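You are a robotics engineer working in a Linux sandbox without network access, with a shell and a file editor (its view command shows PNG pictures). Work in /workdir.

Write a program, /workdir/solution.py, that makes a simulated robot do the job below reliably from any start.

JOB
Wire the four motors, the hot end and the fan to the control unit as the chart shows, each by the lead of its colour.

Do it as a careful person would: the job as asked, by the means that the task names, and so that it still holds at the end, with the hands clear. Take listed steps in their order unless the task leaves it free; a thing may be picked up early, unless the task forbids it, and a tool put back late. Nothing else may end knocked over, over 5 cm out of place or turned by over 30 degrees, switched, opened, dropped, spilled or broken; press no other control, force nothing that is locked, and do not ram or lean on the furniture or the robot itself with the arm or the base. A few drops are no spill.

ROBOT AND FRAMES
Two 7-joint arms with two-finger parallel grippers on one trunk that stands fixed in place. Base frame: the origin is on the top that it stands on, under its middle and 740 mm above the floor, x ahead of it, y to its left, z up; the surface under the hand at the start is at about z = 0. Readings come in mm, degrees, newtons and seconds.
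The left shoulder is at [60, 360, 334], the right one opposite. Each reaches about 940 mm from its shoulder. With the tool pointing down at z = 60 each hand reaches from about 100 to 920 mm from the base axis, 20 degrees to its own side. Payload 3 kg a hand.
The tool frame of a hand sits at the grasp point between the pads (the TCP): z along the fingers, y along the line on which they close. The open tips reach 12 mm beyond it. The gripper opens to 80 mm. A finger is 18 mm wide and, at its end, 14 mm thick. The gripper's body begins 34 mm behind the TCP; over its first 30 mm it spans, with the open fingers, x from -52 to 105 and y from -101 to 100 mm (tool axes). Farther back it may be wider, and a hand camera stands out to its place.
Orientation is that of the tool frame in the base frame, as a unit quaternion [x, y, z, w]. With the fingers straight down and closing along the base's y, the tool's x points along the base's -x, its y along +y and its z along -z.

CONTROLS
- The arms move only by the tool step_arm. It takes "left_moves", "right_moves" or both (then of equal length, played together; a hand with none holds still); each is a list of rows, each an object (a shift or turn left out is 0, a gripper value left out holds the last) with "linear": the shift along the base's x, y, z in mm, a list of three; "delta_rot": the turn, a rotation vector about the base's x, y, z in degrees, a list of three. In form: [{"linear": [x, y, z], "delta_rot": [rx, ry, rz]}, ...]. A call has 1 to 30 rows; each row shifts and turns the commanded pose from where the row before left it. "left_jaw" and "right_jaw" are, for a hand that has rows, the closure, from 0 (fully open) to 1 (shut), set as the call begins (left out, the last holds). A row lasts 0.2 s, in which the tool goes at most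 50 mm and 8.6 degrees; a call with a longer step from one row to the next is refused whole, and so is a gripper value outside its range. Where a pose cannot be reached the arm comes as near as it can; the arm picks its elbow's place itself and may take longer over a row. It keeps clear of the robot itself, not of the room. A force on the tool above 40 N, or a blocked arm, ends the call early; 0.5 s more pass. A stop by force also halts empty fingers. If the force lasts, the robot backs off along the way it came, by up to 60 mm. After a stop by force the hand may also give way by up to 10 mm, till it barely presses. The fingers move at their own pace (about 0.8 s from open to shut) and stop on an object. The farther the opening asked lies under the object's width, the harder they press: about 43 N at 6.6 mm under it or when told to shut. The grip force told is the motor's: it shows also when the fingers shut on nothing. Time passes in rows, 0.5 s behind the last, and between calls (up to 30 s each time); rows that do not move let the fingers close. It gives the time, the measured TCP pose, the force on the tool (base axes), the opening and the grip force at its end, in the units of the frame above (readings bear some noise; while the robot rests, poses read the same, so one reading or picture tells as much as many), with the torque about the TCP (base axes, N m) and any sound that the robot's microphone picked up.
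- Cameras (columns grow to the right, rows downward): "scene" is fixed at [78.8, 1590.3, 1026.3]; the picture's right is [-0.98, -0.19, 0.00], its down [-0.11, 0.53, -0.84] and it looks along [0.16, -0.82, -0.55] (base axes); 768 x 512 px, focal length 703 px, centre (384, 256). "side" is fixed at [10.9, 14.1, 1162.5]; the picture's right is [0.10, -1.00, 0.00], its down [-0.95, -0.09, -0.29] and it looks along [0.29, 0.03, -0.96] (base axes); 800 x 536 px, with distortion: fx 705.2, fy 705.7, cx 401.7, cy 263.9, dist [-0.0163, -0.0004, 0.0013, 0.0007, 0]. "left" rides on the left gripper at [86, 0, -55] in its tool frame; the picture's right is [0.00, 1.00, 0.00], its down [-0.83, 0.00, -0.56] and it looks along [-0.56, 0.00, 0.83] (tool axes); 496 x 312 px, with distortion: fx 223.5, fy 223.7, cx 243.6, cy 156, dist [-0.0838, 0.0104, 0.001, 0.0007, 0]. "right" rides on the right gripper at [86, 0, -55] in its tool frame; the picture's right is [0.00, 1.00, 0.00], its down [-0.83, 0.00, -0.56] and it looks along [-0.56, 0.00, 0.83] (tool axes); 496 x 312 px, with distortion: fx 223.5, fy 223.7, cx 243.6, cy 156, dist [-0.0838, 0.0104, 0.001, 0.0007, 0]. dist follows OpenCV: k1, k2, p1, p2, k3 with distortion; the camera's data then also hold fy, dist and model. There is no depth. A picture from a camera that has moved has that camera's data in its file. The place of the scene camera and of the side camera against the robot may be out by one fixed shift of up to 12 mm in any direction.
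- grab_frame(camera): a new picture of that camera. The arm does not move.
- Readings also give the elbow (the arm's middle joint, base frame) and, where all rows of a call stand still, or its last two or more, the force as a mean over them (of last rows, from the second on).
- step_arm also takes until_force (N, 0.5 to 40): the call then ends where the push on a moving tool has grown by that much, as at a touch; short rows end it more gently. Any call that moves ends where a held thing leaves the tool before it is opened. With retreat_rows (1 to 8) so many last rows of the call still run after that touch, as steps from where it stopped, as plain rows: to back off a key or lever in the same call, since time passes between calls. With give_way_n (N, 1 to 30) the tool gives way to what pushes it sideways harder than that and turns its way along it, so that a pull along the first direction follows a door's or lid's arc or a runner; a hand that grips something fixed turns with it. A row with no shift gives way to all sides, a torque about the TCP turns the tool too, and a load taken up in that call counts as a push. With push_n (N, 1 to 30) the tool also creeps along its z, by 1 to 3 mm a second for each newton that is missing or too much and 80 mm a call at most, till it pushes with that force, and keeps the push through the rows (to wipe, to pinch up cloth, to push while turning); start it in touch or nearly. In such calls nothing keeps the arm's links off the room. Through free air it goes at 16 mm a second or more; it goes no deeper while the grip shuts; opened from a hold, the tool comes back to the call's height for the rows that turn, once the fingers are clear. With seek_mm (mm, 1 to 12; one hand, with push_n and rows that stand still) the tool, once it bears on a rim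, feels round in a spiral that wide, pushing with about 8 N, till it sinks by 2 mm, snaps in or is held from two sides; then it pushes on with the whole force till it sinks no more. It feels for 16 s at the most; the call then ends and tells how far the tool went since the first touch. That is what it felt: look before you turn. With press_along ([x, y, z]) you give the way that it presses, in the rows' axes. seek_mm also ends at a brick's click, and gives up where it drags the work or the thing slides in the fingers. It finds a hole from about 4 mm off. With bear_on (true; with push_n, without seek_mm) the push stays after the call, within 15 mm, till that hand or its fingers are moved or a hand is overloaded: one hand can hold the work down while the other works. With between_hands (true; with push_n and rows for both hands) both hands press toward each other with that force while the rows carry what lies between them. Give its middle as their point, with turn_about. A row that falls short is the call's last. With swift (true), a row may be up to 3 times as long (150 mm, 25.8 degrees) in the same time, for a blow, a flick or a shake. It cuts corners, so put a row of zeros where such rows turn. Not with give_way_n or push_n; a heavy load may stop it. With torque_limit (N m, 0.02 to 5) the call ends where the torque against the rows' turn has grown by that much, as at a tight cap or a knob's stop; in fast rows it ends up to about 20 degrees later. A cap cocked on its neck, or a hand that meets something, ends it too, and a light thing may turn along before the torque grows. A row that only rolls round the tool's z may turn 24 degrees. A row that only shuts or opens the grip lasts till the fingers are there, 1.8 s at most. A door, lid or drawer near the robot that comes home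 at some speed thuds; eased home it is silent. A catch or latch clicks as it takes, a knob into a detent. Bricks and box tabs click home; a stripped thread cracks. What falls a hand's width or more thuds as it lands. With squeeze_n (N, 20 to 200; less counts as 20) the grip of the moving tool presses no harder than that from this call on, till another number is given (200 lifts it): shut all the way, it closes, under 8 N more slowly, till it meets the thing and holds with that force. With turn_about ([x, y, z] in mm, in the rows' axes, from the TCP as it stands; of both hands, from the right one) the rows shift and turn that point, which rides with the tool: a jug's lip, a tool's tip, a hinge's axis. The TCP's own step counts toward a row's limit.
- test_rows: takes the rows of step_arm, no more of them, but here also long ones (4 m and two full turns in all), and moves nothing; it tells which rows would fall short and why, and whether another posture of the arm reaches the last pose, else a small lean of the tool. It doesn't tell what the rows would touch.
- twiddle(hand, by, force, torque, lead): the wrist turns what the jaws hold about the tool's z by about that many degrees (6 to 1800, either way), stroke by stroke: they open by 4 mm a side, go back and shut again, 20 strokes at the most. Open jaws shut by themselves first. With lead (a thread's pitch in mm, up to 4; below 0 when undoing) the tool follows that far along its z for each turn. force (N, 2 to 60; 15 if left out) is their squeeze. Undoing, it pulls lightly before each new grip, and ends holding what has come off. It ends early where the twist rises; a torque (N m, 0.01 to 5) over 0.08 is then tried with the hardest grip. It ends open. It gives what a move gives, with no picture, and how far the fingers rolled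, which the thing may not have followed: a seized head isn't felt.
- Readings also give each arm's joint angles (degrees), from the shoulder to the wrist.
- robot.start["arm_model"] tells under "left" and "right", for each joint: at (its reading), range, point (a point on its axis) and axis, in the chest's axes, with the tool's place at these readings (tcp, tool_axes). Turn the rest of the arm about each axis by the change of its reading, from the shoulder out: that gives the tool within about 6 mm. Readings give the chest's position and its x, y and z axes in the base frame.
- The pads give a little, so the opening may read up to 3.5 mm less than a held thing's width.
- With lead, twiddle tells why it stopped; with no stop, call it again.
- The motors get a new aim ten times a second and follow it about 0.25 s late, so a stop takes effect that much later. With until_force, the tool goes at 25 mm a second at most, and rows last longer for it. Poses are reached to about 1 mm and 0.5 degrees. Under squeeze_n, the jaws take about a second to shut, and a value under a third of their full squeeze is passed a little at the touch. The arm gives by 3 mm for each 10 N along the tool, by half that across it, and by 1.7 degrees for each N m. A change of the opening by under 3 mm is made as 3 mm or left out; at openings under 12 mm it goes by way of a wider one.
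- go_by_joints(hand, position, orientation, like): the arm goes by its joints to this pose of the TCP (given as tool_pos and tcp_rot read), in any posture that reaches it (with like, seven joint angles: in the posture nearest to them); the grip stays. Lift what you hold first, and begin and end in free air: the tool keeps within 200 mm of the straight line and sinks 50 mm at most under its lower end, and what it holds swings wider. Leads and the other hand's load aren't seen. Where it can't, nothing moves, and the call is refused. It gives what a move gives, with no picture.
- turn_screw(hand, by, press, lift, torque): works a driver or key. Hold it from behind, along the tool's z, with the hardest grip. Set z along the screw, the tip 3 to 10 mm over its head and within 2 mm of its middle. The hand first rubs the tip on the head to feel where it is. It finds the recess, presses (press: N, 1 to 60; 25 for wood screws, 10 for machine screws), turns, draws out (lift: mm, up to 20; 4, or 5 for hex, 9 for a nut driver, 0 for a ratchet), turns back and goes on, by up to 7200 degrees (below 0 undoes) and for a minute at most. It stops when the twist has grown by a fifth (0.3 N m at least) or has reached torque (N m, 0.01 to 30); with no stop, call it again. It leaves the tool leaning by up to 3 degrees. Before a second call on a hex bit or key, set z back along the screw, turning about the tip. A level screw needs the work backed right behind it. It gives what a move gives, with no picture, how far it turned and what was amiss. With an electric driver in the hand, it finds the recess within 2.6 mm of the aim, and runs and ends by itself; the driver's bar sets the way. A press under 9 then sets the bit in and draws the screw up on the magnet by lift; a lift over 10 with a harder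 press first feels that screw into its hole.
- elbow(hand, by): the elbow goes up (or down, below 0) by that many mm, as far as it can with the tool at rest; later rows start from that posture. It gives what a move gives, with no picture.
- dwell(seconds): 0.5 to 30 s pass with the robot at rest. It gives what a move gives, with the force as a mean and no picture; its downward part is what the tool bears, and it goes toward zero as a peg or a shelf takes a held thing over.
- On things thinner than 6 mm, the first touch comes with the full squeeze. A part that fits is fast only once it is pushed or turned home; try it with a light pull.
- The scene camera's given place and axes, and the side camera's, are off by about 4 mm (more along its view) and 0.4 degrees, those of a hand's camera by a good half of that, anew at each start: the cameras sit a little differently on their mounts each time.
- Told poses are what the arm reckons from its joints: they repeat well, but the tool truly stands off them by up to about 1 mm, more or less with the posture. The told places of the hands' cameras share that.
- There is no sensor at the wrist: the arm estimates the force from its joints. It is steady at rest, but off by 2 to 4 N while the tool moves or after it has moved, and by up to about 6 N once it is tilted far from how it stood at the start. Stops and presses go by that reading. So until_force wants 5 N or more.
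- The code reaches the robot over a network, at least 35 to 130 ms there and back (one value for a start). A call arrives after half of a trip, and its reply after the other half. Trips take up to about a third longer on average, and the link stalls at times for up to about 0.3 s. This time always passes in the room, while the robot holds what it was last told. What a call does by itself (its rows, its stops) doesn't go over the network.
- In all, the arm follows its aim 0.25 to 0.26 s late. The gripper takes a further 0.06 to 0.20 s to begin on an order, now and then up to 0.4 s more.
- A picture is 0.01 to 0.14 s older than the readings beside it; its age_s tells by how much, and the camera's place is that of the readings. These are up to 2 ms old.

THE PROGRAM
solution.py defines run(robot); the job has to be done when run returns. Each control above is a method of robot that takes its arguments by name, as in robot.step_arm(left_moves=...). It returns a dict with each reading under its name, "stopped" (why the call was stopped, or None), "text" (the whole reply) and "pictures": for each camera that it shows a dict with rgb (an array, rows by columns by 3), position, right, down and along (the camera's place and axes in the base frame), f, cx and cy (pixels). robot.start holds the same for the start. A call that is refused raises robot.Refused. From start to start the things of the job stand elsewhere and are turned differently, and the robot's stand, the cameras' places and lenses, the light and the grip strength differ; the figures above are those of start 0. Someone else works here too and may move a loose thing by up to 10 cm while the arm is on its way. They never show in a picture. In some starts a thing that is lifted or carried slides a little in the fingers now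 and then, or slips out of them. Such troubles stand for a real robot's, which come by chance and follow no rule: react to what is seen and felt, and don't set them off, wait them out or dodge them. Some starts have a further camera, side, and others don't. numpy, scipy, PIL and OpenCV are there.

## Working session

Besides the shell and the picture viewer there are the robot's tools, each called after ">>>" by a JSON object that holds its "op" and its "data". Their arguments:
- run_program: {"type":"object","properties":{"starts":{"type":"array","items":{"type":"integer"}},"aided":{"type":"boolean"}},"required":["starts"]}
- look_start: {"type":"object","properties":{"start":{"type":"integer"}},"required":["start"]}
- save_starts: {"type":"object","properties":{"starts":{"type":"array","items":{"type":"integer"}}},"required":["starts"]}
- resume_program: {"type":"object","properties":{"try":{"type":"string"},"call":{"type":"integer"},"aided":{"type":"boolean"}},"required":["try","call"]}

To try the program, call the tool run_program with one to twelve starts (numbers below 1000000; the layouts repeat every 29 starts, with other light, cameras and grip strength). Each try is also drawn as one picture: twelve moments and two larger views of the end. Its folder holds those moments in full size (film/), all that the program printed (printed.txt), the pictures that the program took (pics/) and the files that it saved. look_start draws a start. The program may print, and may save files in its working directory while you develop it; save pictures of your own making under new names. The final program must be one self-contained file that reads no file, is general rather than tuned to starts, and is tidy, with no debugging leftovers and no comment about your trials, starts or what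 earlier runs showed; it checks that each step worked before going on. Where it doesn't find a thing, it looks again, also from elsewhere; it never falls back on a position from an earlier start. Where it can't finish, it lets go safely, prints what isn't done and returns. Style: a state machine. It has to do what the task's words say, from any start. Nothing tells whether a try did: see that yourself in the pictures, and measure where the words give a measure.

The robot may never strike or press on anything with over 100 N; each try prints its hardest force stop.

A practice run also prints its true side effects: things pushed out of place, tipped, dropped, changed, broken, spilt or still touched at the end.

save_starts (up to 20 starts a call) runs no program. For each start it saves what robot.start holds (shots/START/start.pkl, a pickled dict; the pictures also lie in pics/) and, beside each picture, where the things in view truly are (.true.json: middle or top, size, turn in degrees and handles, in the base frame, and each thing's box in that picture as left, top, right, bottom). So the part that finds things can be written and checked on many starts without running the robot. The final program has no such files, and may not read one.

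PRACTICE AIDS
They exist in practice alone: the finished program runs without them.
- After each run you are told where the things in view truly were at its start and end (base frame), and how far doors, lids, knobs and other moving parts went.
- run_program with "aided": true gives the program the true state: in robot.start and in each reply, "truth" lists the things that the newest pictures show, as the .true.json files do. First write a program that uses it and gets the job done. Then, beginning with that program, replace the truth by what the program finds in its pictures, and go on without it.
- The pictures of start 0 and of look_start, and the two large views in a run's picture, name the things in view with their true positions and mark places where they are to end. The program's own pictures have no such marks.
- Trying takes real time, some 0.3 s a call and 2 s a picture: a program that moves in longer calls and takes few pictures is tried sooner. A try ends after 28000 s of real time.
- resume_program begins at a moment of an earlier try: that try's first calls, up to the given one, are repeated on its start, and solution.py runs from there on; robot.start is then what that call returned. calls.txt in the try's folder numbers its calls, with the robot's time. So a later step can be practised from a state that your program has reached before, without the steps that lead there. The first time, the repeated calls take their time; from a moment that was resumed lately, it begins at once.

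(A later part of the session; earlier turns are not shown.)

```bash
cd /workdir; cat dev/parts/50_job.py
```

```text
# --------------------------------------------------------------------------- the state machine

class Wiring:
    """Each state is a method that does one step, checks it and returns the next state."""

    OPEN = 26                   # the jaws' opening for letting go on the table
    MOST_TASKS = 70
    MOST_SETBACKS = 40
    MOST_MISSES = 8             # in catching one plug
    MOST_HAND_OVERS = 4         # of one lead, before it is laid down again

    def __init__(self, robot):
        self.arms = {name: Arm(robot, name) for name in SIDES}
        for arm, partner in permutations(self.arms.values()):
            arm.partner = partner
        self.rig = self.planner = self.task = None
        self.arm = None         # the hand that is at work
        self.held = {}          # for each hand that has the lead: its plug's pose, or None for a poor hold
        self.way_back = []      # the poses by which a lead in hand would be laid down again, unless it hangs
        self.hanging = None     # the lower plug of a lead that is held up
        self.views = []         # the pictures of that plug
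        self.records = {colour: Record() for colour in COLOURS}
        self.pressed = set()    # (colour, end) of plugs that looked doubtful and have been tried by touch
        self.tasks = self.setbacks = self.misses = self.hand_overs = self.blank_looks = 0

    @property
    def seated(self):
        """(colour, end) of the plugs that are home."""
        return {(colour, end) for colour, record in self.records.items() for end in record.seated}

    @property
    def record(self):
        return self.records[self.task.colour]

    def run(self):
        state = self.find_rig
        while state:
            try:
                log(self, state.__name__)  #DBG
                state = state()
            except Setback as setback:
                print(f'Setback: {setback}')
                self.setbacks += 1
                if self.held:
                    state = self.lay_down
                else:
                    state = self.finish if state == self.recover else self.recover

    # ---- poses

    def lookout(self, arm, x=-36, y=290):
        """Where a hand sees its half of the table from straight above."""
        return Pose(self.rig.world([x, arm.side * y, 330]), self.rig.yaw, -34)

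    def aside(self, arm):
        """Where a hand waits while the other one works."""
        x, y, _ = self.rig.origin
        return Pose(np.array([x, max(arm.side * 500, y + Rig.WALL + 140), 380]), self.rig.yaw)

    def midway(self, arm):
        """Where a hand turns from upright to level and back."""
        return Pose(np.array([430, arm.side * 60, 400]))

    def innermost_first(self):
        """The arms, the one first that has to leave the middle before the other can move."""
        return sorted(self.arms.values(), key=lambda arm: arm.side * self.rig.local(arm.pose.p)[1])

    def withdraw(self, arm):
        """Lift the hand into free air, straight up if it can."""
        pose = arm.pose
        if pose.tilt < -45:
            arm.glide(self.midway(arm))
        elif pose.p[2] < 140:
            try:
                arm.glide(pose.shifted(25 * UP), arm.outward(pose._replace(p=at_height(pose.p, 160))))
            except Setback:
                arm.back_off()

    def view_sockets(self, arm, ys):
        """Close views of the sockets from these places along the rig."""
        poses = [Pose(arm.rig.world([-20, y, 100]), arm.rig.yaw) for y in ys]
        arm.travel(poses[0].shifted(50 * UP))
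        views = []
        for pose in poses:
            arm.glide(pose)
            views.append(arm.look('rig'))
        arm.glide(poses[-1].shifted(50 * UP))
        return views

    # ---- states: getting to know the place

    def find_rig(self):
        """Look for the control unit until two pictures agree on it."""
        sightings, shots = [], {name: [] for name in SIDES}
        for arm in self.arms.values():
            arm.grip(80)
            arm.glide(arm.pose._replace(p=at_height(arm.pose.p, max(arm.pose.p[2], 370))))
        for x, y in [(500, 250), (500, 140), (440, 200), (560, 200), (500, 340)]:
            for arm in self.arms.values():
                arm.travel(Pose(np.array([x, arm.side * y, 340.0]), 0, -34))
                view = arm.look('first')
                shots[arm.name].append((view, arm.pose.p, arm.axes))
                sightings.append(spot_unit(view))
            support, rig = max(((sum(m for m, r in sightings if m > 0.6 and span(r.origin, rig.origin) < 15), rig)
                                for _, rig in sightings), key=lambda entry: entry[0])
            print('  unit', [(round(m, 2), r.origin.round()) for m, r in sightings])  #DBG
            if len(sightings) > 2 and support > 1.2:
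                self.rig = rig
                for arm in self.arms.values():
                    arm.rig, arm.mount = rig, arm.mount + fit_mount(shots[arm.name])
                return self.measure_rig
        print('The control unit was not found.')
        return self.finish

    def measure_rig(self):
        """Each hand finds the sockets with its own camera, so that its small errors cancel."""
        for arm in self.arms.values():
            arm.travel(self.lookout(arm))
        for arm in self.arms.values():
            match, rig = fit_rig(self.view_sockets(arm, [arm.side * 40, arm.side * 230]), arm.rig)
            print('  rig', arm.name, round(match, 2), rig.origin.round(1), round(rig.yaw, 2), arm.mount.round(1))  #DBG
            if match < 0.3:
                self.rig = None
                raise Setback('the sockets are not where the control unit seemed to be')
            arm.rig = self.rig = rig
            arm.travel(self.lookout(arm))
        return self.survey

    def survey(self):
        """Look at the whole table and choose what to do next; if nothing, look from elsewhere."""
        self.task = None
        x, y = [(-36, 290), (60, 380), (-36, 190), (-90, 340)][self.blank_looks]
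        for arm in self.innermost_first():
            if np.linalg.norm(arm.pose.p - self.lookout(arm, x, y).p) > 5:
                arm.travel(self.lookout(arm, x, y))
        survey = Survey([arm.look('survey') for arm in self.arms.values()], self.rig, self.seated)
        complete = len(self.seated) == len(COLOURS) * len(ENDS)
        for colour, end in sorted(self.seated - self.pressed):
            if not self.blank_looks and survey.shows_empty(colour, end) or complete and self.records[colour].tugged:
                return self.doubt(colour, end)
        if complete:
            return self.inspect
        for arm in self.arms.values():
            arm.partner.neighbour = arm.balls(arm.posture(self.aside(arm)))
        self.planner = Planner(survey, self.arms, self.records)
        self.task = self.planner.next_task()
        if self.task is None:
            self.blank_looks += 1
            return self.survey if self.blank_looks < 4 else self.finish
        self.blank_looks, self.hand_overs, self.tasks = 0, 0, self.tasks + 1
        return self.make_room if self.tasks <= self.MOST_TASKS else self.finish

    # ---- states: taking a lead off the table

    def make_room(self):
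        self.arm = self.task.arm
        self.arm.partner.travel(self.aside(self.arm.partner))
        return {'pick': self.pick, 'pinch': self.pinch, 'unplug': self.unplug,
                'sweep': self.sweep, 'drag': self.drag, 'press': self.press}[self.task.kind]

    def set_down(self):
        """Bring the shut fingers down to where a stroke begins."""
        arm, (high, above, low, stop) = self.arm, self.task.path
        self.record.tried.append(low.p)
        self.record.sweeps += 1
        print('  sweep', low.p, round(low.yaw), low.tilt, stop.p)  #DBG
        arm.grip(0)
        arm.travel(high, above, low)
        arm.glide(above)
        if arm.lower(low):
            raise Setback('the fingers came down on something')

    def sweep(self):
        """Set the shut fingers down beside the cable and draw them over the table."""
        arm, (_, _, low, stop) = self.arm, self.task.path
        self.set_down()
        caught = arm.glide(stop, stride=10, until_force=9)
        show(arm, 'swept')  #DBG
        arm.glide(arm.pose.shifted((25 if caught else 6) * ahead(bearing(low.p - stop.p))))
        self.withdraw(arm)
        return self.survey

    def drag(self):
        """Set the shut fingers on the plug, press lightly and draw it along."""
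        arm, stop = self.arm, self.task.path[-1]
        self.set_down()
        arm.glide(arm.pose.shifted(-3 * UP))
        show(arm, 'pressing')  #DBG
        arm.glide(arm.pose.shifted(at_height(stop.p - arm.pose.p, 0)), stride=5, until_force=15)
        show(arm, 'dragged')  #DBG
        self.withdraw(arm)
        return self.survey

    def go_over(self):
        """Bring the open hand over the place to take the lead by, and look at it."""
        arm, plug, grip = self.arm, self.task.plug, self.task.grip
        self.record.tried.append(plug.p)
        arm.grip(grip.opening)
        arm.travel(*approach(arm, plug, grip))
        return arm.look('high')

    def way_down(self, plug):
        """The approach to the plug, askew if the hand only fits so: the jaws will turn the plug."""
        for slant in (0, 4, -4, 8, -8, 12, -12):
            down = approach(self.arm, plug._replace(yaw=plug.yaw + slant), self.task.grip)
            if self.arm.can_glide(self.arm.joints, down, margin=2):
                return down
            print('   why', slant, why(self.arm, down, 2, self.arm.joints))  #DBG
        raise Setback(f'the hand does not fit at the {plug.colour} lead')

    def pinch(self):
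        """Centre the jaws on the lead and shut them on it."""
        arm, colour, hold = self.arm, self.task.colour, self.task.plug
        view = self.go_over()
        hold = spot_cable(view, hold) if self.task.grip.opening < self.OPEN else spot_again(view, hold, period=180)
        if hold is None:
            raise Setback(f'the {colour} lead is no longer where it lay')
        high, low, above, grasp = self.way_down(hold)
        arm.glide(high, low, above)
        arm.lower(grasp)
        width = arm.grip(0)
        show(arm, f'pinched {(hold.p - self.task.plug.p).round(1)}')  #DBG
        if not 2 < width < (4.5 if self.task.grip.opening < self.OPEN else 20):
            raise Setback(f'the jaws stopped at {width} mm, so they do not have the {colour} lead alone')
        self.held[arm], self.way_back = None, [high, above, grasp]
        self.lift(above, high)
        return self.hang

    def pick(self):
        """Find the plug again from close by, twice on the way down, and grip it."""
        arm, colour = self.arm, self.task.colour
        views = [self.go_over()]
        plug = spot_again(views[0], self.task.plug)
        if plug is None:
            raise Setback(f'the {colour} plug is no longer where it lay')
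        plug = fit_plug(views, plug)
        high, low = self.way_down(plug)[:2]
        arm.glide(high, low)
        views.append(arm.look('low'))
        plug = fit_plug(views, plug)
        print('  plug', plug.p.round(1), np.round([plug.yaw, plug.pitch, plug.roll]), round(plug.match, 2))  #DBG
        if plug.match < self.least_match():
            raise Setback(f'the {colour} plug does not show clearly')
        above, grasp = self.way_down(plug)[2:]
        arm.glide(above)
        if arm.lower(grasp):
            raise Setback(f'the fingers came down on something at the {colour} plug')
        width = arm.grip(0)
        show(arm, 'grasp')  #DBG
        if not 9 < width < (20 if self.planner.finger_room(plug) > 3 else FLAT[1]):
            raise Setback(f'the jaws stopped at {width} mm, so they do not have the {colour} plug alone')
        self.held[arm] = Plug(colour, (plug.p - arm.pose.p) @ arm.frame * [1, 0, 1], 0, 1, plug.pitch - arm.pose.tilt)
        self.way_back = [high, above, grasp]
        retreat = grasp.shifted(2 * UP - 18 * ahead(grasp.yaw))
        if self.planner.is_pinned(plug) and arm.can_glide(arm.joints, [grasp, retreat, retreat.shifted(12 * UP)], margin=2):
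            arm.glide(retreat, retreat.shifted(12 * UP), stride=8)
            above = retreat.shifted(15 * UP)
        self.lift(above, high)
        return self.hang

    def unplug(self):
        """Draw the plug out of its socket by its body."""
        arm, colour, grip = self.arm, self.task.colour, self.task.grip
        high, _, above, grasp = approach(arm, self.task.plug, grip)
        self.go_over()
        arm.glide(above)
        if arm.lower(grasp) or not FLAT[0] < arm.grip(0) < FLAT[1]:
            raise Setback(f'the {colour} plug could not be gripped in its socket')
        arm.glide(grasp.shifted(-STAND_OFF * ahead(grasp.yaw)), stride=1.5)
        show(arm, 'unplugged')  #DBG
        self.record.seated.clear()
        self.held[arm], self.way_back = in_hand(colour, grip), self.way_off_rig(arm)
        self.lift(high.shifted(-STAND_OFF * ahead(grasp.yaw)))
        return self.hang

    def lift(self, *poses):
        """Raise the lead; slowly, if it has to be drawn from under one that is wired."""
        for other in self.planner.wired():
            self.records[other].tugged |= self.planner.burial(other, self.task.colour) > 420
        if self.arm.glide(*poses, until_force=10 if self.planner.is_trapped(self.task.colour) else None):
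            raise Setback(f'the {self.task.colour} lead is caught, or has slipped')

    def least_match(self):
        """How well a plug has to show to be trusted: less well, the more often it was tried."""
        return max(0.47 - 0.06 * len(self.record.tried), 0.2)

    def holds_well(self, arm, askew=14):
        """See and feel that the hand has a plug flat between its pads, and how it sits there.
        At its socket, the plug has to be level to within askew."""
        held = self.held[arm]
        if held and FLAT[0] < arm.read('width') < FLAT[1]:
            held = fit_held(arm.look('held'), held, arm.pose.p, arm.frame)
            print('  held', arm.name, held.p.round(1), (held.p - self.held[arm].p).round(1), np.round([held.yaw, held.pitch], 1), round(held.match, 2), arm.read('width'))  #DBG
            home = docking(arm, held)[-1]
            if (held.match > self.least_match() and abs(held.pitch + home.tilt) < askew
                    and not arm.rig.touches(home.p + arm.HULL @ home.axes.T, 1)):
                self.held[arm] = held
                return True
        self.held[arm] = None
        return False

    # ---- states: getting one plug into each hand

    def hang(self):
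        """Lift the lead until it hangs free, and bring the other hand over for its lower plug."""
        arm, catcher, (top, last) = self.arm, self.arm.partner, self.task.path
        self.lift(top)
        self.way_back = []
        if not self.task.to_wire:
            self.record.shelved = True
            return self.lay_down
        arm.glide(last, stride=25)
        show(arm, f'hang {arm.joints.round()}')  #DBG
        catcher.grip(catching(catcher, self.task.colour).opening)
        catcher.travel(self.midway(catcher))
        self.hanging, self.misses = dangling(catcher, self.task.colour), 0
        return self.sight

    def sight(self):
        """Let the lead come to rest and look at its plug from two sides; if need be, from higher
        up and lower down as well."""
        catcher = self.arm.partner
        expected, usual = self.hanging, dangling(catcher, self.task.colour)
        usual.p[1] = expected.p[1]
        catcher.call('dwell', seconds=4)
        for rise in (0 * UP, 90 * UP, -90 * UP):
            self.views = []
            for forward in (70, -10):
                catcher.glide(reaching(catcher, usual, 150).shifted(rise + [forward, 0, 0]))
                self.views.append(catcher.look('sight'))
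            plug = facing(find_hanging(self.views, expected._replace(p=expected.p + rise)), usual.yaw)
            print('  sight', (plug.p - expected.p).round(1), np.round([plug.yaw - usual.yaw, plug.pitch + 90, plug.roll]), round(plug.match, 2))  #DBG
            if plug.match > 0.5 - 0.03 * self.misses:
                self.hanging = plug
                return self.catch if abs(plug.yaw - usual.yaw) < 27 else self.turn_lead(usual.yaw - plug.yaw)
        return self.turn_lead(60)

    def way_in(self):
        """The free hand's poses near the hanging plug and at it, as square to it as they can be."""
        catcher, plug = self.arm.partner, self.hanging
        usual = dangling(catcher, plug.colour)
        for share in (1, 0.7, 0.4):
            aim = plug._replace(yaw=usual.yaw + share * (plug.yaw - usual.yaw), pitch=np.clip(plug.pitch, -90 - 45 * share, -68))
            way = [reaching(catcher, aim, 45), reaching(catcher, aim)]
            if catcher.can_glide(catcher.joints, [catcher.pose, *way]):
                return way
            print('   why', share, why(catcher, [catcher.pose, *way], 4, catcher.joints))  #DBG
        return None

    def catch(self):
        """Look again from close by and, if the plug has kept still, shut the free hand on it."""
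        catcher, seen = self.arm.partner, self.hanging
        grip, way, start = catching(catcher, seen.colour), self.way_in(), catcher.pose
        if way:
            catcher.glide(way[0])
            self.hanging = plug = fit_hanging([*self.views, catcher.look('near')], seen)
            print('  near', (plug.p - seen.p).round(1), np.round([plug.yaw - seen.yaw, plug.pitch + 90, plug.roll]), round(plug.match, 2))  #DBG
            way = plug.match > seen.match - 0.12 and self.way_in()
        if way:
            catcher.glide(way[1], stride=15)
            catcher.grip(0)
            show(catcher, 'caught')  #DBG
            self.held[catcher] = in_hand(seen.colour, grip)
            if self.holds_well(catcher, 7 + self.misses):
                return self.draw_apart
            del self.held[catcher]
            catcher.grip(grip.opening)
            catcher.glide(way[0], stride=25)
        catcher.glide(start)
        return self.turn_lead(15)

    def turn_lead(self, by):
        """Turn the hanging lead and bring its plug as near the usual place as the holding arm's
        elbow allows. Unless the plug leans, half a turn more or less will do as well."""
        arm, pose, plug = self.arm, self.arm.pose, self.hanging
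        self.misses += 1
        if self.misses > self.MOST_MISSES:
            raise Setback(f'the hanging {plug.colour} plug could not be caught')
        yaw = arm.side * (pose.yaw + by)
        yaw = arm.side * (np.clip(unwrap(yaw, -45), -185, 92) if leans(plug) else 92 - (92 - yaw) % 180)
        offset = turn(yaw - pose.yaw) @ (pose.p - plug.p)
        x, y, z = dangling(arm.partner, plug.colour).p + offset
        goal = Pose(np.array([max(x, 370), arm.side * max(arm.side * y, 230), z]), yaw)
        self.hanging = plug._replace(p=goal.p - offset, yaw=plug.yaw + yaw - pose.yaw)
        arm.travel(goal)
        show(arm, f'turned {by:.0f}')  #DBG
        return self.sight

    def draw_apart(self):
        """Right the lower hand and bring the upper one down beside it. If the upper one's hold
        will not do for plugging in, it is to let go, and catch that end in turn."""
        arm, catcher = self.arm, self.arm.partner
        length = 0.83 * np.linalg.norm(arm.pose.p - catcher.pose.p)
        slope, tilt = (np.interp(length, [180, 270], limits) for limits in ([40, 22], [-60, -20]))
        righted = Pose(np.array([390, catcher.side * 60, 480]), catcher.side * 55, tilt)
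        yaw = arm.side * 60 if self.held[arm] else 0.7 * arm.pose.yaw
        arm.glide_together(Pose(righted.p + length * turn(arm.side * 90, slope)[:, 0], yaw), righted)
        return self.carry if self.holds_well(arm) else self.give_up

    def give_up(self):
        """The working hand lets go of a lead that the other one has too, and leaves it to that one."""
        arm, holder = self.arm, self.arm.partner
        del self.held[arm]
        arm.grip(self.OPEN if arm.pose.p[2] < 140 else 60)
        arm.glide(arm.pose.shifted(60 * UP))
        self.withdraw(arm)
        arm.travel(self.aside(arm))
        top = holder.outward(Pose(at_height(holder.pose.p, max(holder.pose.p[2], 450)), holder.side * 30), radius=400)
        self.arm, self.hand_overs = holder, self.hand_overs + 1
        self.task = self.task._replace(arm=holder, path=[top, hanger(holder)], to_wire=self.hand_overs <= self.MOST_HAND_OVERS)
        self.way_back = self.way_off_rig(holder)
        return self.hang

    # ---- states: plugging in

    def carry(self):
        """Bring both plugs to the rig side by side, the one for the device before its socket."""
        self.arm = arm = self.arms[CHART[self.task.colour].hand]
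        high, low = abreast(arm, self.held[arm])
        arm.glide_together(*high)
        arm.travel(high[0], *docking(arm, self.held[arm]))
        arm.glide_together(*low)
        print('  carried', arm.joints.round(), arm.partner.joints.round())  #DBG
        return self.plug_in

    def plug_in(self):
        """Line the plug up with its socket, feel for the hole and push until it snaps home.
        Another attempt begins where the hole was felt, or else a little lower or higher."""
        arm, colour = self.arm, self.task.colour
        way = ahead(arm.rig.yaw)
        arm.glide(*docking(arm, self.held[arm])[:2], stride=30)
        self.way_back = self.way_off_rig(arm)
        offset = 0 * UP
        for rise in (-2, 2, -1, 0):
            if not self.holds_well(arm, 18):
                raise Setback(f'the {colour} plug has slipped in the fingers')
            _, before, home = (pose.shifted(offset) for pose in docking(arm, self.held[arm]))
            arm.glide(before, home.shifted(-11 * way))
            arm.glide(home.shifted(5 * way), stride=1.0, until_force=28)
            show(arm, f'push {(arm.pose.p - home.p).round(1)}')  #DBG
            snapped = arm.heard('snap')
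            if arm.reading['stopped'] or not snapped:
                arm.play(arm.STILL * 3, push_n=30, seek_mm=4, press_along=way.tolist())
                show(arm, f'seek {(arm.pose.p - home.p).round(1)} ' + str(arm.reading.get(f'the {arm.name} tool went since the first touch')))  #DBG
            if snapped or arm.heard('snap'):
                return self.let_go
            miss = arm.pose.p - home.p
            offset = offset + miss - (miss @ way) * way if miss @ way > -4 else rise * UP
            arm.glide(arm.pose.shifted(-STAND_OFF * way), stride=10)
        raise Setback(f'the {colour} plug did not go into the {end_for(arm, colour)}')

    def let_go(self):
        """Open the jaws no wider than the neighbouring plugs allow, and leave upwards."""
        arm = self.arm
        self.record.seated.add(end_for(arm, self.task.colour))
        self.pressed.clear()
        del self.held[arm]
        arm.grip(20)
        self.withdraw(arm)
        if not self.held:
            return self.survey
        self.arm, self.way_back = arm.partner, self.way_off_rig(arm.partner)
        arm.travel(self.aside(arm))
        return self.plug_in

    # ---- states: the end, and setbacks

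    def inspect(self):
        """Look closely at every plug in its socket."""
        for arm in self.arms.values():
            arm.partner.travel(self.aside(arm.partner))
            views = self.view_sockets(arm, [arm.side * y for y in (48, 190, 290)])
            for colour, end in sorted(self.seated - self.pressed):
                if CHART[colour].hand == arm.name:
                    seat = arm.rig.seat(colour, end)
                    plug = fit_seated(min(views, key=lambda view: span(view.origin, seat)), colour, seat, arm.rig.yaw)
                    print('  seated', colour, end, (plug.p - seat).round(1), round(plug.match, 2))  #DBG
                    if plug.match < 0.35 or span(plug.p, seat) > 2.6:
                        return self.doubt(colour, end)
            arm.travel(self.lookout(arm))
        return self.finish

    def doubt(self, colour, end):
        self.pressed.add((colour, end))
        arm = self.arms[CHART[colour].hand]
        self.task = Task('press', arm if end == 'device' else arm.partner, colour)
        return self.make_room

    def press(self):
        """With the fingers astride the cable, push on the back of a plug that does not look home."""
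        arm, colour = self.arm, self.task.colour
        end, way = end_for(arm, colour), ahead(arm.rig.yaw)
        home = Pose(arm.rig.seat(colour, end) - 22 * way + 8 * UP, arm.rig.yaw)
        behind = home.shifted(-9 * way)
        arm.grip(12)
        arm.travel(behind.shifted(110 * UP), behind)
        arm.glide(behind.shifted(18 * UP))
        if not arm.lower(behind):
            felt = arm.glide(home.shifted(9 * way), stride=1.0, until_force=26)
            show(arm, f'press {colour} {end} {felt} {(arm.pose.p - home.p).round(1)}')  #DBG
            if not felt:
                print(f'The {colour} lead has come off the {end}.')
                self.record.seated.remove(end)
            arm.glide(arm.pose.shifted(-4 * way))
        self.withdraw(arm)
        return self.survey

    def way_off_rig(self, arm):
        """The way to put a plug down straight from where it is, but not close to the rig."""
        x, y, z = self.rig.local(arm.pose.p)
        return [Pose(self.rig.world([min(x, -70), y, height]), arm.pose.yaw) for height in (max(z, 60), 60, 18)]

    def lay_down(self):
        """Lay down a lead that is in one hand. If both hands had it, one of them begins afresh."""
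        holders = [arm for arm in self.held if arm.read('width') > 1.5]
        if len(self.held) == 2 and holders:
            self.arm = self.arm if len(holders) == 2 else holders[0].partner
            if self.setbacks < self.MOST_SETBACKS:
                return self.give_up
        self.held = {}
        if holders:
            arm = holders[0]
            arm.partner.grip(self.OPEN)
            self.withdraw(arm.partner)
            arm.partner.travel(self.aside(arm.partner))
            if not self.way_back:
                self.way_back = self.planner.lane(self.task._replace(arm=arm))
                print('  lane', self.way_back[0].p, self.way_back[-1].p)  #DBG
                arm.travel(*self.way_back)
            arm.glide(*self.way_back[:-1], stride=30)
            arm.lower(self.way_back[-1])
        return self.recover

    def recover(self):
        """Get both hands into free air, empty, and start afresh."""
        if self.setbacks >= self.MOST_SETBACKS:
            return self.finish
        for arm in self.arms.values():
            arm.grip(self.OPEN)
            self.withdraw(arm)
        return self.survey if self.rig else self.find_rig

    def finish(self):
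        """Leave the hands open and clear, and tell what is not done."""
        for arm in self.arms.values():
            try:
                arm.grip(self.OPEN)
                self.withdraw(arm)
                if self.rig:
                    arm.travel(self.aside(arm))
            except Setback as setback:
                print(f'Setback: {setback}')
        missing = [f'{colour} lead at the {CHART[colour].name if end == "device" else "control unit"}'
                   for colour in COLOURS for end in ENDS if (colour, end) not in self.seated]
        print('Not done: ' + ', '.join(missing) if missing else 'All six leads are wired.')
        return None


def run(robot):
    Wiring(robot).run()
```

```bash
cd /workdir; cat dev/parts/10_geometry.py dev/parts/20_arm.py
```

```text
"""Wire the four motors, the hot end and the fan of the test rig to its control unit.

Lengths are in mm and angles in degrees. A yaw is the direction in which a plug's tongue
points, or in which the hand would push a plug that it holds; 0 is the base's x.
"""
from collections import namedtuple
from itertools import permutations, product

import cv2
import numpy as np
from scipy import ndimage
from scipy.sparse.csgraph import dijkstra
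from scipy.spatial import cKDTree
from scipy.spatial.transform import Rotation

# --------------------------------------------------------------------------- the job

# The wiring chart: a lead's hue, the places of its two sockets along the rig (measured from
# the control unit's middle), the width of its tongues and the hand on its device's side.
Wire = namedtuple('Wire', 'name hue device unit tongue hand')
CHART = {
    'red': Wire('motor X', 2, 150, 80, 12, 'left'),
    'green': Wire('motor Y', 133, 310, 48, 12, 'left'),
    'blue': Wire('motor Z', 220, 230, 16, 12, 'left'),
    'yellow': Wire('motor E', 50, -230, -16, 12, 'right'),
    'orange': Wire('hot end', 24, -310, -48, 8, 'right'),
    'purple': Wire('fan', 272, -150, -80, 8, 'right'),
}
COLOURS = tuple(CHART)
ENDS = ('device', 'unit')
SIDES = {'left': 1, 'right': -1}

SOCKET_Z = 37.0                 # height of the sockets' middles
PLUG_Z = 5.5                    # height of the middle of a plug that lies flat
TONGUE = 18.0                   # from a plug's middle to the end of its tongue
FLAT = (13.5, 16.4)             # the jaws' opening on a plug that lies flat between the pads
UP = np.array([0.0, 0.0, 1.0])


class Setback(Exception):
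    """A step did not work out."""


# --------------------------------------------------------------------------- geometry

def turn(yaw=0.0, pitch=0.0, roll=0.0):
    """The axes of a thing that points along yaw, with its nose raised by pitch."""
    (cy, cp, cr), (sy, sp, sr) = (f(np.radians([yaw, pitch, roll])) for f in (np.cos, np.sin))
    return (np.array([[cy, -sy, 0], [sy, cy, 0], [0, 0, 1]])
            @ np.array([[cp, 0, -sp], [0, 1, 0], [sp, 0, cp]])
            @ np.array([[1, 0, 0], [0, cr, -sr], [0, sr, cr]]))


def ahead(yaw):
    return np.array([np.cos(np.radians(yaw)), np.sin(np.radians(yaw)), 0.0])


def bearing(vector):
    return np.degrees(np.arctan2(vector[1], vector[0]))


def unwrap(angle, near=0.0):
    return (angle - near + 180) % 360 - 180 + near


def at_height(point, z):
    return np.array([point[0], point[1], z], float)


def span(a, b):
    """Distance over the table."""
    return float(np.hypot(a[0] - b[0], a[1] - b[1]))


def lattice(*ranges):
    """All combinations of the given coordinates, as rows."""
    return np.stack(np.meshgrid(*ranges, indexing='ij'), -1).reshape(-1, len(ranges)).astype(float)


class Pose(namedtuple('Pose', 'p yaw tilt', defaults=(0.0, 0.0))):
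    """A pose of the tool: fingers down, camera behind, finger tips swung forward by tilt."""

    @property
    def axes(self):
        return turn(self.yaw, self.tilt) * [-1, 1, -1]

    def shifted(self, shift):
        return self._replace(p=self.p + shift)

    def toward(self, other, share):
        return Pose(*(a + share * (b - a) for a, b in zip(self, other)))


class Rig:
    """The rig and what stands round it. Its origin is on the table under the middle of the
    control unit's sockets; x leads into the sockets."""

    HALF_LENGTH = 368
    WALL = -620
    # Boxes as x from, x to, y from, y to, top: plate, unit, devices, pulleys, fan, hot end.
    BOXES = np.array(
        [(4, 90, -HALF_LENGTH, HALF_LENGTH, 20), (2, 90, -104, 104, 61)]
        + [(2, 60, w.device - 22, w.device + 22, 61) for w in CHART.values()]
        + [(20, 38, w.device - 12, w.device + 12, 81) for w in CHART.values() if w.tongue == 12]
        + [(39, 56, -172, -128, 101), (29, 56, -324, -296, 103)], float)

    def __init__(self, x, y, yaw):
        self.origin, self.yaw, self.axes = np.array([x, y, 0.0]), yaw, turn(yaw)

    def world(self, local):
        return np.asarray(local, float) @ self.axes.T + self.origin

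    def local(self, points):
        return (np.asarray(points, float) - self.origin) @ self.axes

    def seat(self, colour, end):
        """Where the middle of a plug is when it is home in this socket."""
        return self.world([-10, getattr(CHART[colour], end), SOCKET_Z])

    def touches(self, points, margin):
        """Does a point come within margin of the rig, the chart behind it or the wall?"""
        x, y, z = self.local(points).T[:, :, None]
        x0, x1, y0, y1, top = self.BOXES.T
        rig = (x > x0 - margin) & (x < x1 + margin) & (y > y0 - margin) & (y < y1 + margin) \
            & (z < top + margin)
        chart = (x > 80 + 0.35 * z - margin) & (abs(y) < 340) & (z < 320)
        return bool(rig.any() or chart.any() or (y < self.WALL + 15 + margin).any())


# --------------------------------------------------------------------------- the arms

class Arm:
    """An arm with its hand: a model to try moves on, and the moves themselves."""

    # Points on the hand's outside, in the tool frame: fingers, body, motor block, camera, wrist.
    HULL = np.vstack([
        lattice([-9, 9], [-27, -9, 9, 27], [12, -12]),
        lattice([-22, 0, 22], np.linspace(-101, 101, 15), [-34]),
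        lattice([-30, 30], [-101, 101], [-90]),
        lattice([-52, -37], [-16, 0, 16], [-44]),
        lattice([60, 85, 105], [-24, 0, 24], [-38]),
        lattice([-60, 60], [-60, 60], [-150, -300])])
    STILL = [{'linear': [0, 0, 0]}]

    def __init__(self, robot, name):
        self.robot, self.name, self.side = robot, name, SIDES[name]
        self.reading = robot.start
        self.rig = self.partner = None
        self.neighbour = np.zeros((0, 4))
        self.mount = np.zeros(3)
        model, chest = robot.start['arm_model'][name], np.array(robot.start['chest position'])
        self.rest = np.array(model['at'])
        self.limits = np.array(model['range']).T
        self.pivots = np.array(model['point']) + chest
        self.hinges = np.array(model['axis']) / np.linalg.norm(model['axis'], axis=1)[:, None]
        self.rest_tcp = np.array(model['tcp']) + chest
        self.rest_axes = np.array(model['tool_axes']).T
        self.shoulder = self.pivots[0]

    # ---- readings

    def read(self, what):
        return self.reading[f'{self.name}_{what}']

    @property
    def joints(self):
        return np.array(self.read('joint angles'))

    @property
    def axes(self):
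        return Rotation.from_quat(self.read('tcp_rot')).as_matrix()

    @property
    def frame(self):
        """The hand's upright frame: x the way a held plug points, z from the fingers to the wrist."""
        return self.axes * [-1, 1, -1]

    @property
    def pose(self):
        p, axes = np.array(self.read('tool_pos')), self.axes
        yaw = unwrap(bearing(axes[:, 1]) - 90, bearing(p - self.shoulder) + self.side * self.joints[6])
        return Pose(p, yaw, np.degrees(np.arctan2(axes[:, 2] @ ahead(yaw), -axes[2, 2])))

    def heard(self, sound):
        return sound in str(self.reading.get('heard'))

    # ---- the model

    def easy_yaw(self, p):
        """The yaw at p with the wrist in the middle of its range."""
        return bearing(p - self.shoulder) + self.side * self.limits[:, 6].mean()

    def chain(self, joints):
        """The tool's place and axes and the joints' places and axes in this posture."""
        turns = Rotation.from_rotvec(self.hinges * np.radians(joints - self.rest)[:, None])
        axes, shift, pivots, hinges = np.eye(3), np.zeros(3), [], []
        for pivot, hinge, rotation in zip(self.pivots, self.hinges, turns.as_matrix()):
            pivots.append(axes @ pivot + shift)
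            hinges.append(axes @ hinge)
            shift = shift + axes @ (pivot - rotation @ pivot)
            axes = axes @ rotation
        return axes @ self.rest_tcp + shift, axes @ self.rest_axes, np.array(pivots), np.array(hinges)

    def follow(self, joints, pose, rounds=5, ease=1.0):
        """The nearest posture with the tool at pose, or None if that is out of range.
        ease tells how readily each joint moves."""
        goal = pose.axes
        for _ in range(rounds):
            tcp, axes, pivots, hinges = self.chain(joints)
            error = np.r_[(pose.p - tcp) / 500, Rotation.from_matrix(goal @ axes.T).as_rotvec()]
            if abs(error).max() < 0.002:
                break
            jacobian = ease * np.vstack([np.cross(hinges, tcp - pivots).T / 500, hinges.T])
            step = ease * np.degrees(jacobian.T @ np.linalg.solve(jacobian @ jacobian.T + 5e-4 * np.eye(6), error))
            joints = joints + step * min(1.0, 25 / abs(step).max())
        inside = (joints > self.limits[0] + 3).all() and (joints < self.limits[1] - 3).all()
        return joints if inside and abs(error).max() < 0.02 and joints[3] > 45 else None

    def posture(self, pose):
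        """A posture for pose with the elbow up and the forearm hardly rolled, or None."""
        azimuth = bearing(pose.p - self.shoulder)
        seed = np.array([-self.side * azimuth, 0, 0, 140, 0, 40, self.side * (pose.yaw - azimuth)])
        return self.follow(seed, pose, rounds=20, ease=np.array([1, 1, 1, 1, 0.15, 1, 1]))

    def entry(self, poses):
        """The posture at the first pose from which the arm ends up best placed at the last."""
        joints = self.posture(poses[-1])
        for pose in self.steps(poses[-1], poses[-2::-1], 45):
            if joints is not None:
                joints = self.follow(joints, pose)
        return joints

    def outward(self, pose, most=np.inf, radius=345):
        """The pose, moved away from the shoulder to where the arm is not folded up tight."""
        lack = np.clip(radius + 3 * max(pose.tilt, 0) - span(pose.p, self.shoulder), 0, most)
        return pose.shifted(lack * ahead(bearing(pose.p - self.shoulder)))

    def balls(self, joints):
        """The whole arm as balls (x, y, z, radius), for the other arm to keep off."""
        tcp, axes, pivots, _ = self.chain(joints)
        spine = [at_height(self.shoulder, 0), self.shoulder, pivots[3], pivots[5], tcp - 60 * axes[:, 2]]
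        centres = np.vstack([np.linspace(a, b, 8) for a, b in zip(spine, spine[1:])])
        return np.column_stack([centres, np.repeat([112, 112, 85, 120], 8)])

    def mind_partner(self):
        """Keep off the other arm. Where the hand is close to it already, it may come no closer."""
        self.neighbour = self.partner.balls(self.partner.joints)
        hull = self.pose.p + self.HULL @ self.axes.T
        gaps = np.linalg.norm(hull[:, None] - self.neighbour[:, :3], axis=2).min(0)
        self.neighbour[:, 3] = np.minimum(self.neighbour[:, 3], gaps - 10)

    def fits(self, pose, margin):
        """Does the hand keep off the rig, the chart, the wall, the post and both arms?"""
        return self.is_clear(pose.p + self.HULL @ pose.axes.T, margin)

    def is_clear(self, hull, margin):
        post = np.hypot(np.maximum(hull[:, 0], 0), 1.45 * hull[:, 1]) < 86 + margin
        base = (np.hypot(*(hull - self.shoulder)[:, :2].T) < 112 + margin) & (hull[:, 2] < 450)
        neighbour = np.linalg.norm(hull[:, None] - self.neighbour[:, :3], axis=2) < self.neighbour[:, 3] + margin
        return not (post.any() or base.any() or neighbour.any() or (self.rig and self.rig.touches(hull, margin)))

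    def is_free(self, joints, margin):
        """Does the hand fit in this posture, with the elbow and the wrist off the wall?"""
        if joints is None:
            return False
        tcp, axes, pivots, _ = self.chain(joints)
        return (self.is_clear(tcp + self.HULL @ axes.T, margin)
                and not (self.rig and self.rig.local(pivots[3:])[:, 1].min() < Rig.WALL + 98))

    @staticmethod
    def steps(start, poses, stride):
        """Poses a row apart, in straight lines from start through poses."""
        out = []
        for pose in poses:
            count = max(np.linalg.norm(pose.p - start.p) / stride,
                        np.hypot(pose.yaw - start.yaw, pose.tilt - start.tilt) / 7.5)
            count = int(count) + 1
            out += [start.toward(pose, (k + 1) / count) for k in range(count)]
            start = pose
        return out

    def can_glide(self, joints, poses, margin=4.0):
        """Can the tool start at the first pose and go through the others in straight lines?"""
        for pose in [poses[0]] + self.steps(poses[0], poses[1:], 45):
            if joints is not None:
                joints = self.follow(joints, pose)
            if not self.is_free(joints, margin):
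                return False
        return True

    def route(self, start, goal, depth=2):
        """The stations by which the arm can go by its joints from start to goal, or None.
        Each of these is a pose with its posture."""
        if not self.is_free(goal[1], 2):
            return None
        if all(self.is_free(joints, 8) for joints in np.linspace(start[1], goal[1], 11)[1:-1]):
            return [goal]
        if depth:
            pose = self.outward(start[0].toward(goal[0], 0.5).shifted(30 * UP))
            first = self.route(start, (pose, self.posture(pose)), depth - 1)
            second = first and self.route(first[-1], goal, depth - 1)
            if second:
                return first + second
        return None

    # ---- moves

    def call(self, control, **arguments):
        try:
            self.reading = self.partner.reading = getattr(self.robot, control)(**arguments)
        except self.robot.Refused as refusal:
            raise Setback(f'the {self.name} arm refused a move: {refusal}') from None
        if self.reading.get('heard') and 'snap' not in str(self.reading['heard']): print('    SOUND', self.reading['heard'], self.reading['time_s'], control)  #DBG
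        self.mind_partner()
        self.partner.mind_partner()
        return self.reading

    def play(self, rows, **options):
        return self.call('step_arm', **{f'{self.name}_moves': rows}, **options)

    def check_arrival(self, pose):
        if self.reading['stopped'] or np.linalg.norm(self.pose.p - pose.p) > 13:
            raise Setback(f'the {self.name} arm did not arrive: {self.reading["stopped"] or "out of reach"}')

    def travel(self, *poses):
        """Go to the first pose through free air: by the joints, to end in a fresh posture from
        which the other poses can be reached; or else straight, or by turning the wrist alone."""
        pose = poses[0]
        for attempt in range(4):
            if attempt:
                self.back_off()
            if self.swing(pose, self.entry(poses)):
                return
            print('  travel fallback', self.name, self.pose, pose)  #DBG
            if self.can_glide(self.joints, [self.pose, pose], margin=0):
                self.glide(pose)
                return
            wrist = self.side * (pose.yaw - self.pose.yaw) * np.eye(7)[6]
            if self.swing(pose, self.follow(self.joints + wrist, pose, rounds=20)):
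                return
        raise Setback(f'the {self.name} arm finds no way')

    def swing(self, pose, posture):
        """Go to pose by the joints, and tell whether that worked."""
        stations = self.route((self.pose, self.joints), (pose, posture)) or []
        try:
            for station, joints in stations:
                self.call('go_by_joints', hand=self.name, position=station.p.tolist(), like=joints.tolist(),
                          orientation=Rotation.from_matrix(station.axes).as_quat().tolist())
                self.check_arrival(station)
        except Setback:
            print('  swing failed', __import__('sys').exc_info()[1])  #DBG
            return False
        return bool(stations)

    def back_off(self):
        """Take a hand that is hemmed in a little way towards the free air on its own side."""
        here, free = self.pose, np.array([430, self.side * 300, 450])
        shifts = [shift for shift in lattice([-80, 0, 80], [-80, 0, 80], [0, 80]) if shift.any()]
        for shift in sorted(shifts, key=lambda shift: np.linalg.norm(here.p + shift - free)):
            if self.can_glide(self.joints, [here.shifted(0.3 * shift), here.shifted(shift)], margin=0):
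                print('  back off', self.name, here.p, shift)  #DBG
                self.glide(here.shifted(shift))
                return
        raise Setback(f'the {self.name} arm is hemmed in')

    def rows(self, steps):
        """The rows that lead from where the tool is through these poses."""
        rows, p, axes = [], self.pose.p, self.axes
        for pose in steps:
            rows.append({'linear': (pose.p - p).tolist(),
                         'delta_rot': Rotation.from_matrix(pose.axes @ axes.T).as_rotvec(degrees=True).tolist()})
            p, axes = pose.p, pose.axes
        return rows

    def glide(self, *poses, stride=45.0, until_force=None):
        """Go through poses in straight lines. With until_force, tell whether a touch ended it."""
        rows = self.rows(self.steps(self.pose, poses, stride))
        options = {'until_force': until_force} if until_force else {}
        for first in range(0, len(rows), 30):
            if self.play(rows[first:first + 30], **options)['stopped']:
                break
        if until_force:
            return bool(self.reading['stopped']) or np.linalg.norm(self.pose.p - poses[-1].p) > 4
        self.check_arrival(poses[-1])
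        return False

    def glide_together(self, own, partners):
        """Go straight to one pose while the other hand goes straight to the other, in step."""
        goals = {self: own, self.partner: partners}
        count = min(max(len(arm.steps(arm.pose, [goal], 30)) for arm, goal in goals.items()), 30)
        self.call('step_arm', **{f'{arm.name}_moves': arm.rows(arm.pose.toward(goal, (k + 1) / count) for k in range(count))
                                 for arm, goal in goals.items()})
        for arm, goal in goals.items():
            arm.check_arrival(goal)

    def lower(self, pose):
        """Come down to pose gently, and tell whether the hand met something well above it."""
        return self.glide(pose, stride=4, until_force=9) and self.pose.p[2] > pose.p[2] + 2.5

    def grip(self, opening, **options):
        """Drive the jaws to this opening and tell where they stopped."""
        self.play(self.STILL, **{f'{self.name}_jaw': 1 - opening / 80}, **options)
        return self.read('width')

    def look(self, tag=''):
        picture = self.robot.grab_frame(camera=self.name)
        dump(self, picture, tag)  #DBG
        return View(picture['pictures'][self.name], self.axes @ self.mount)
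```

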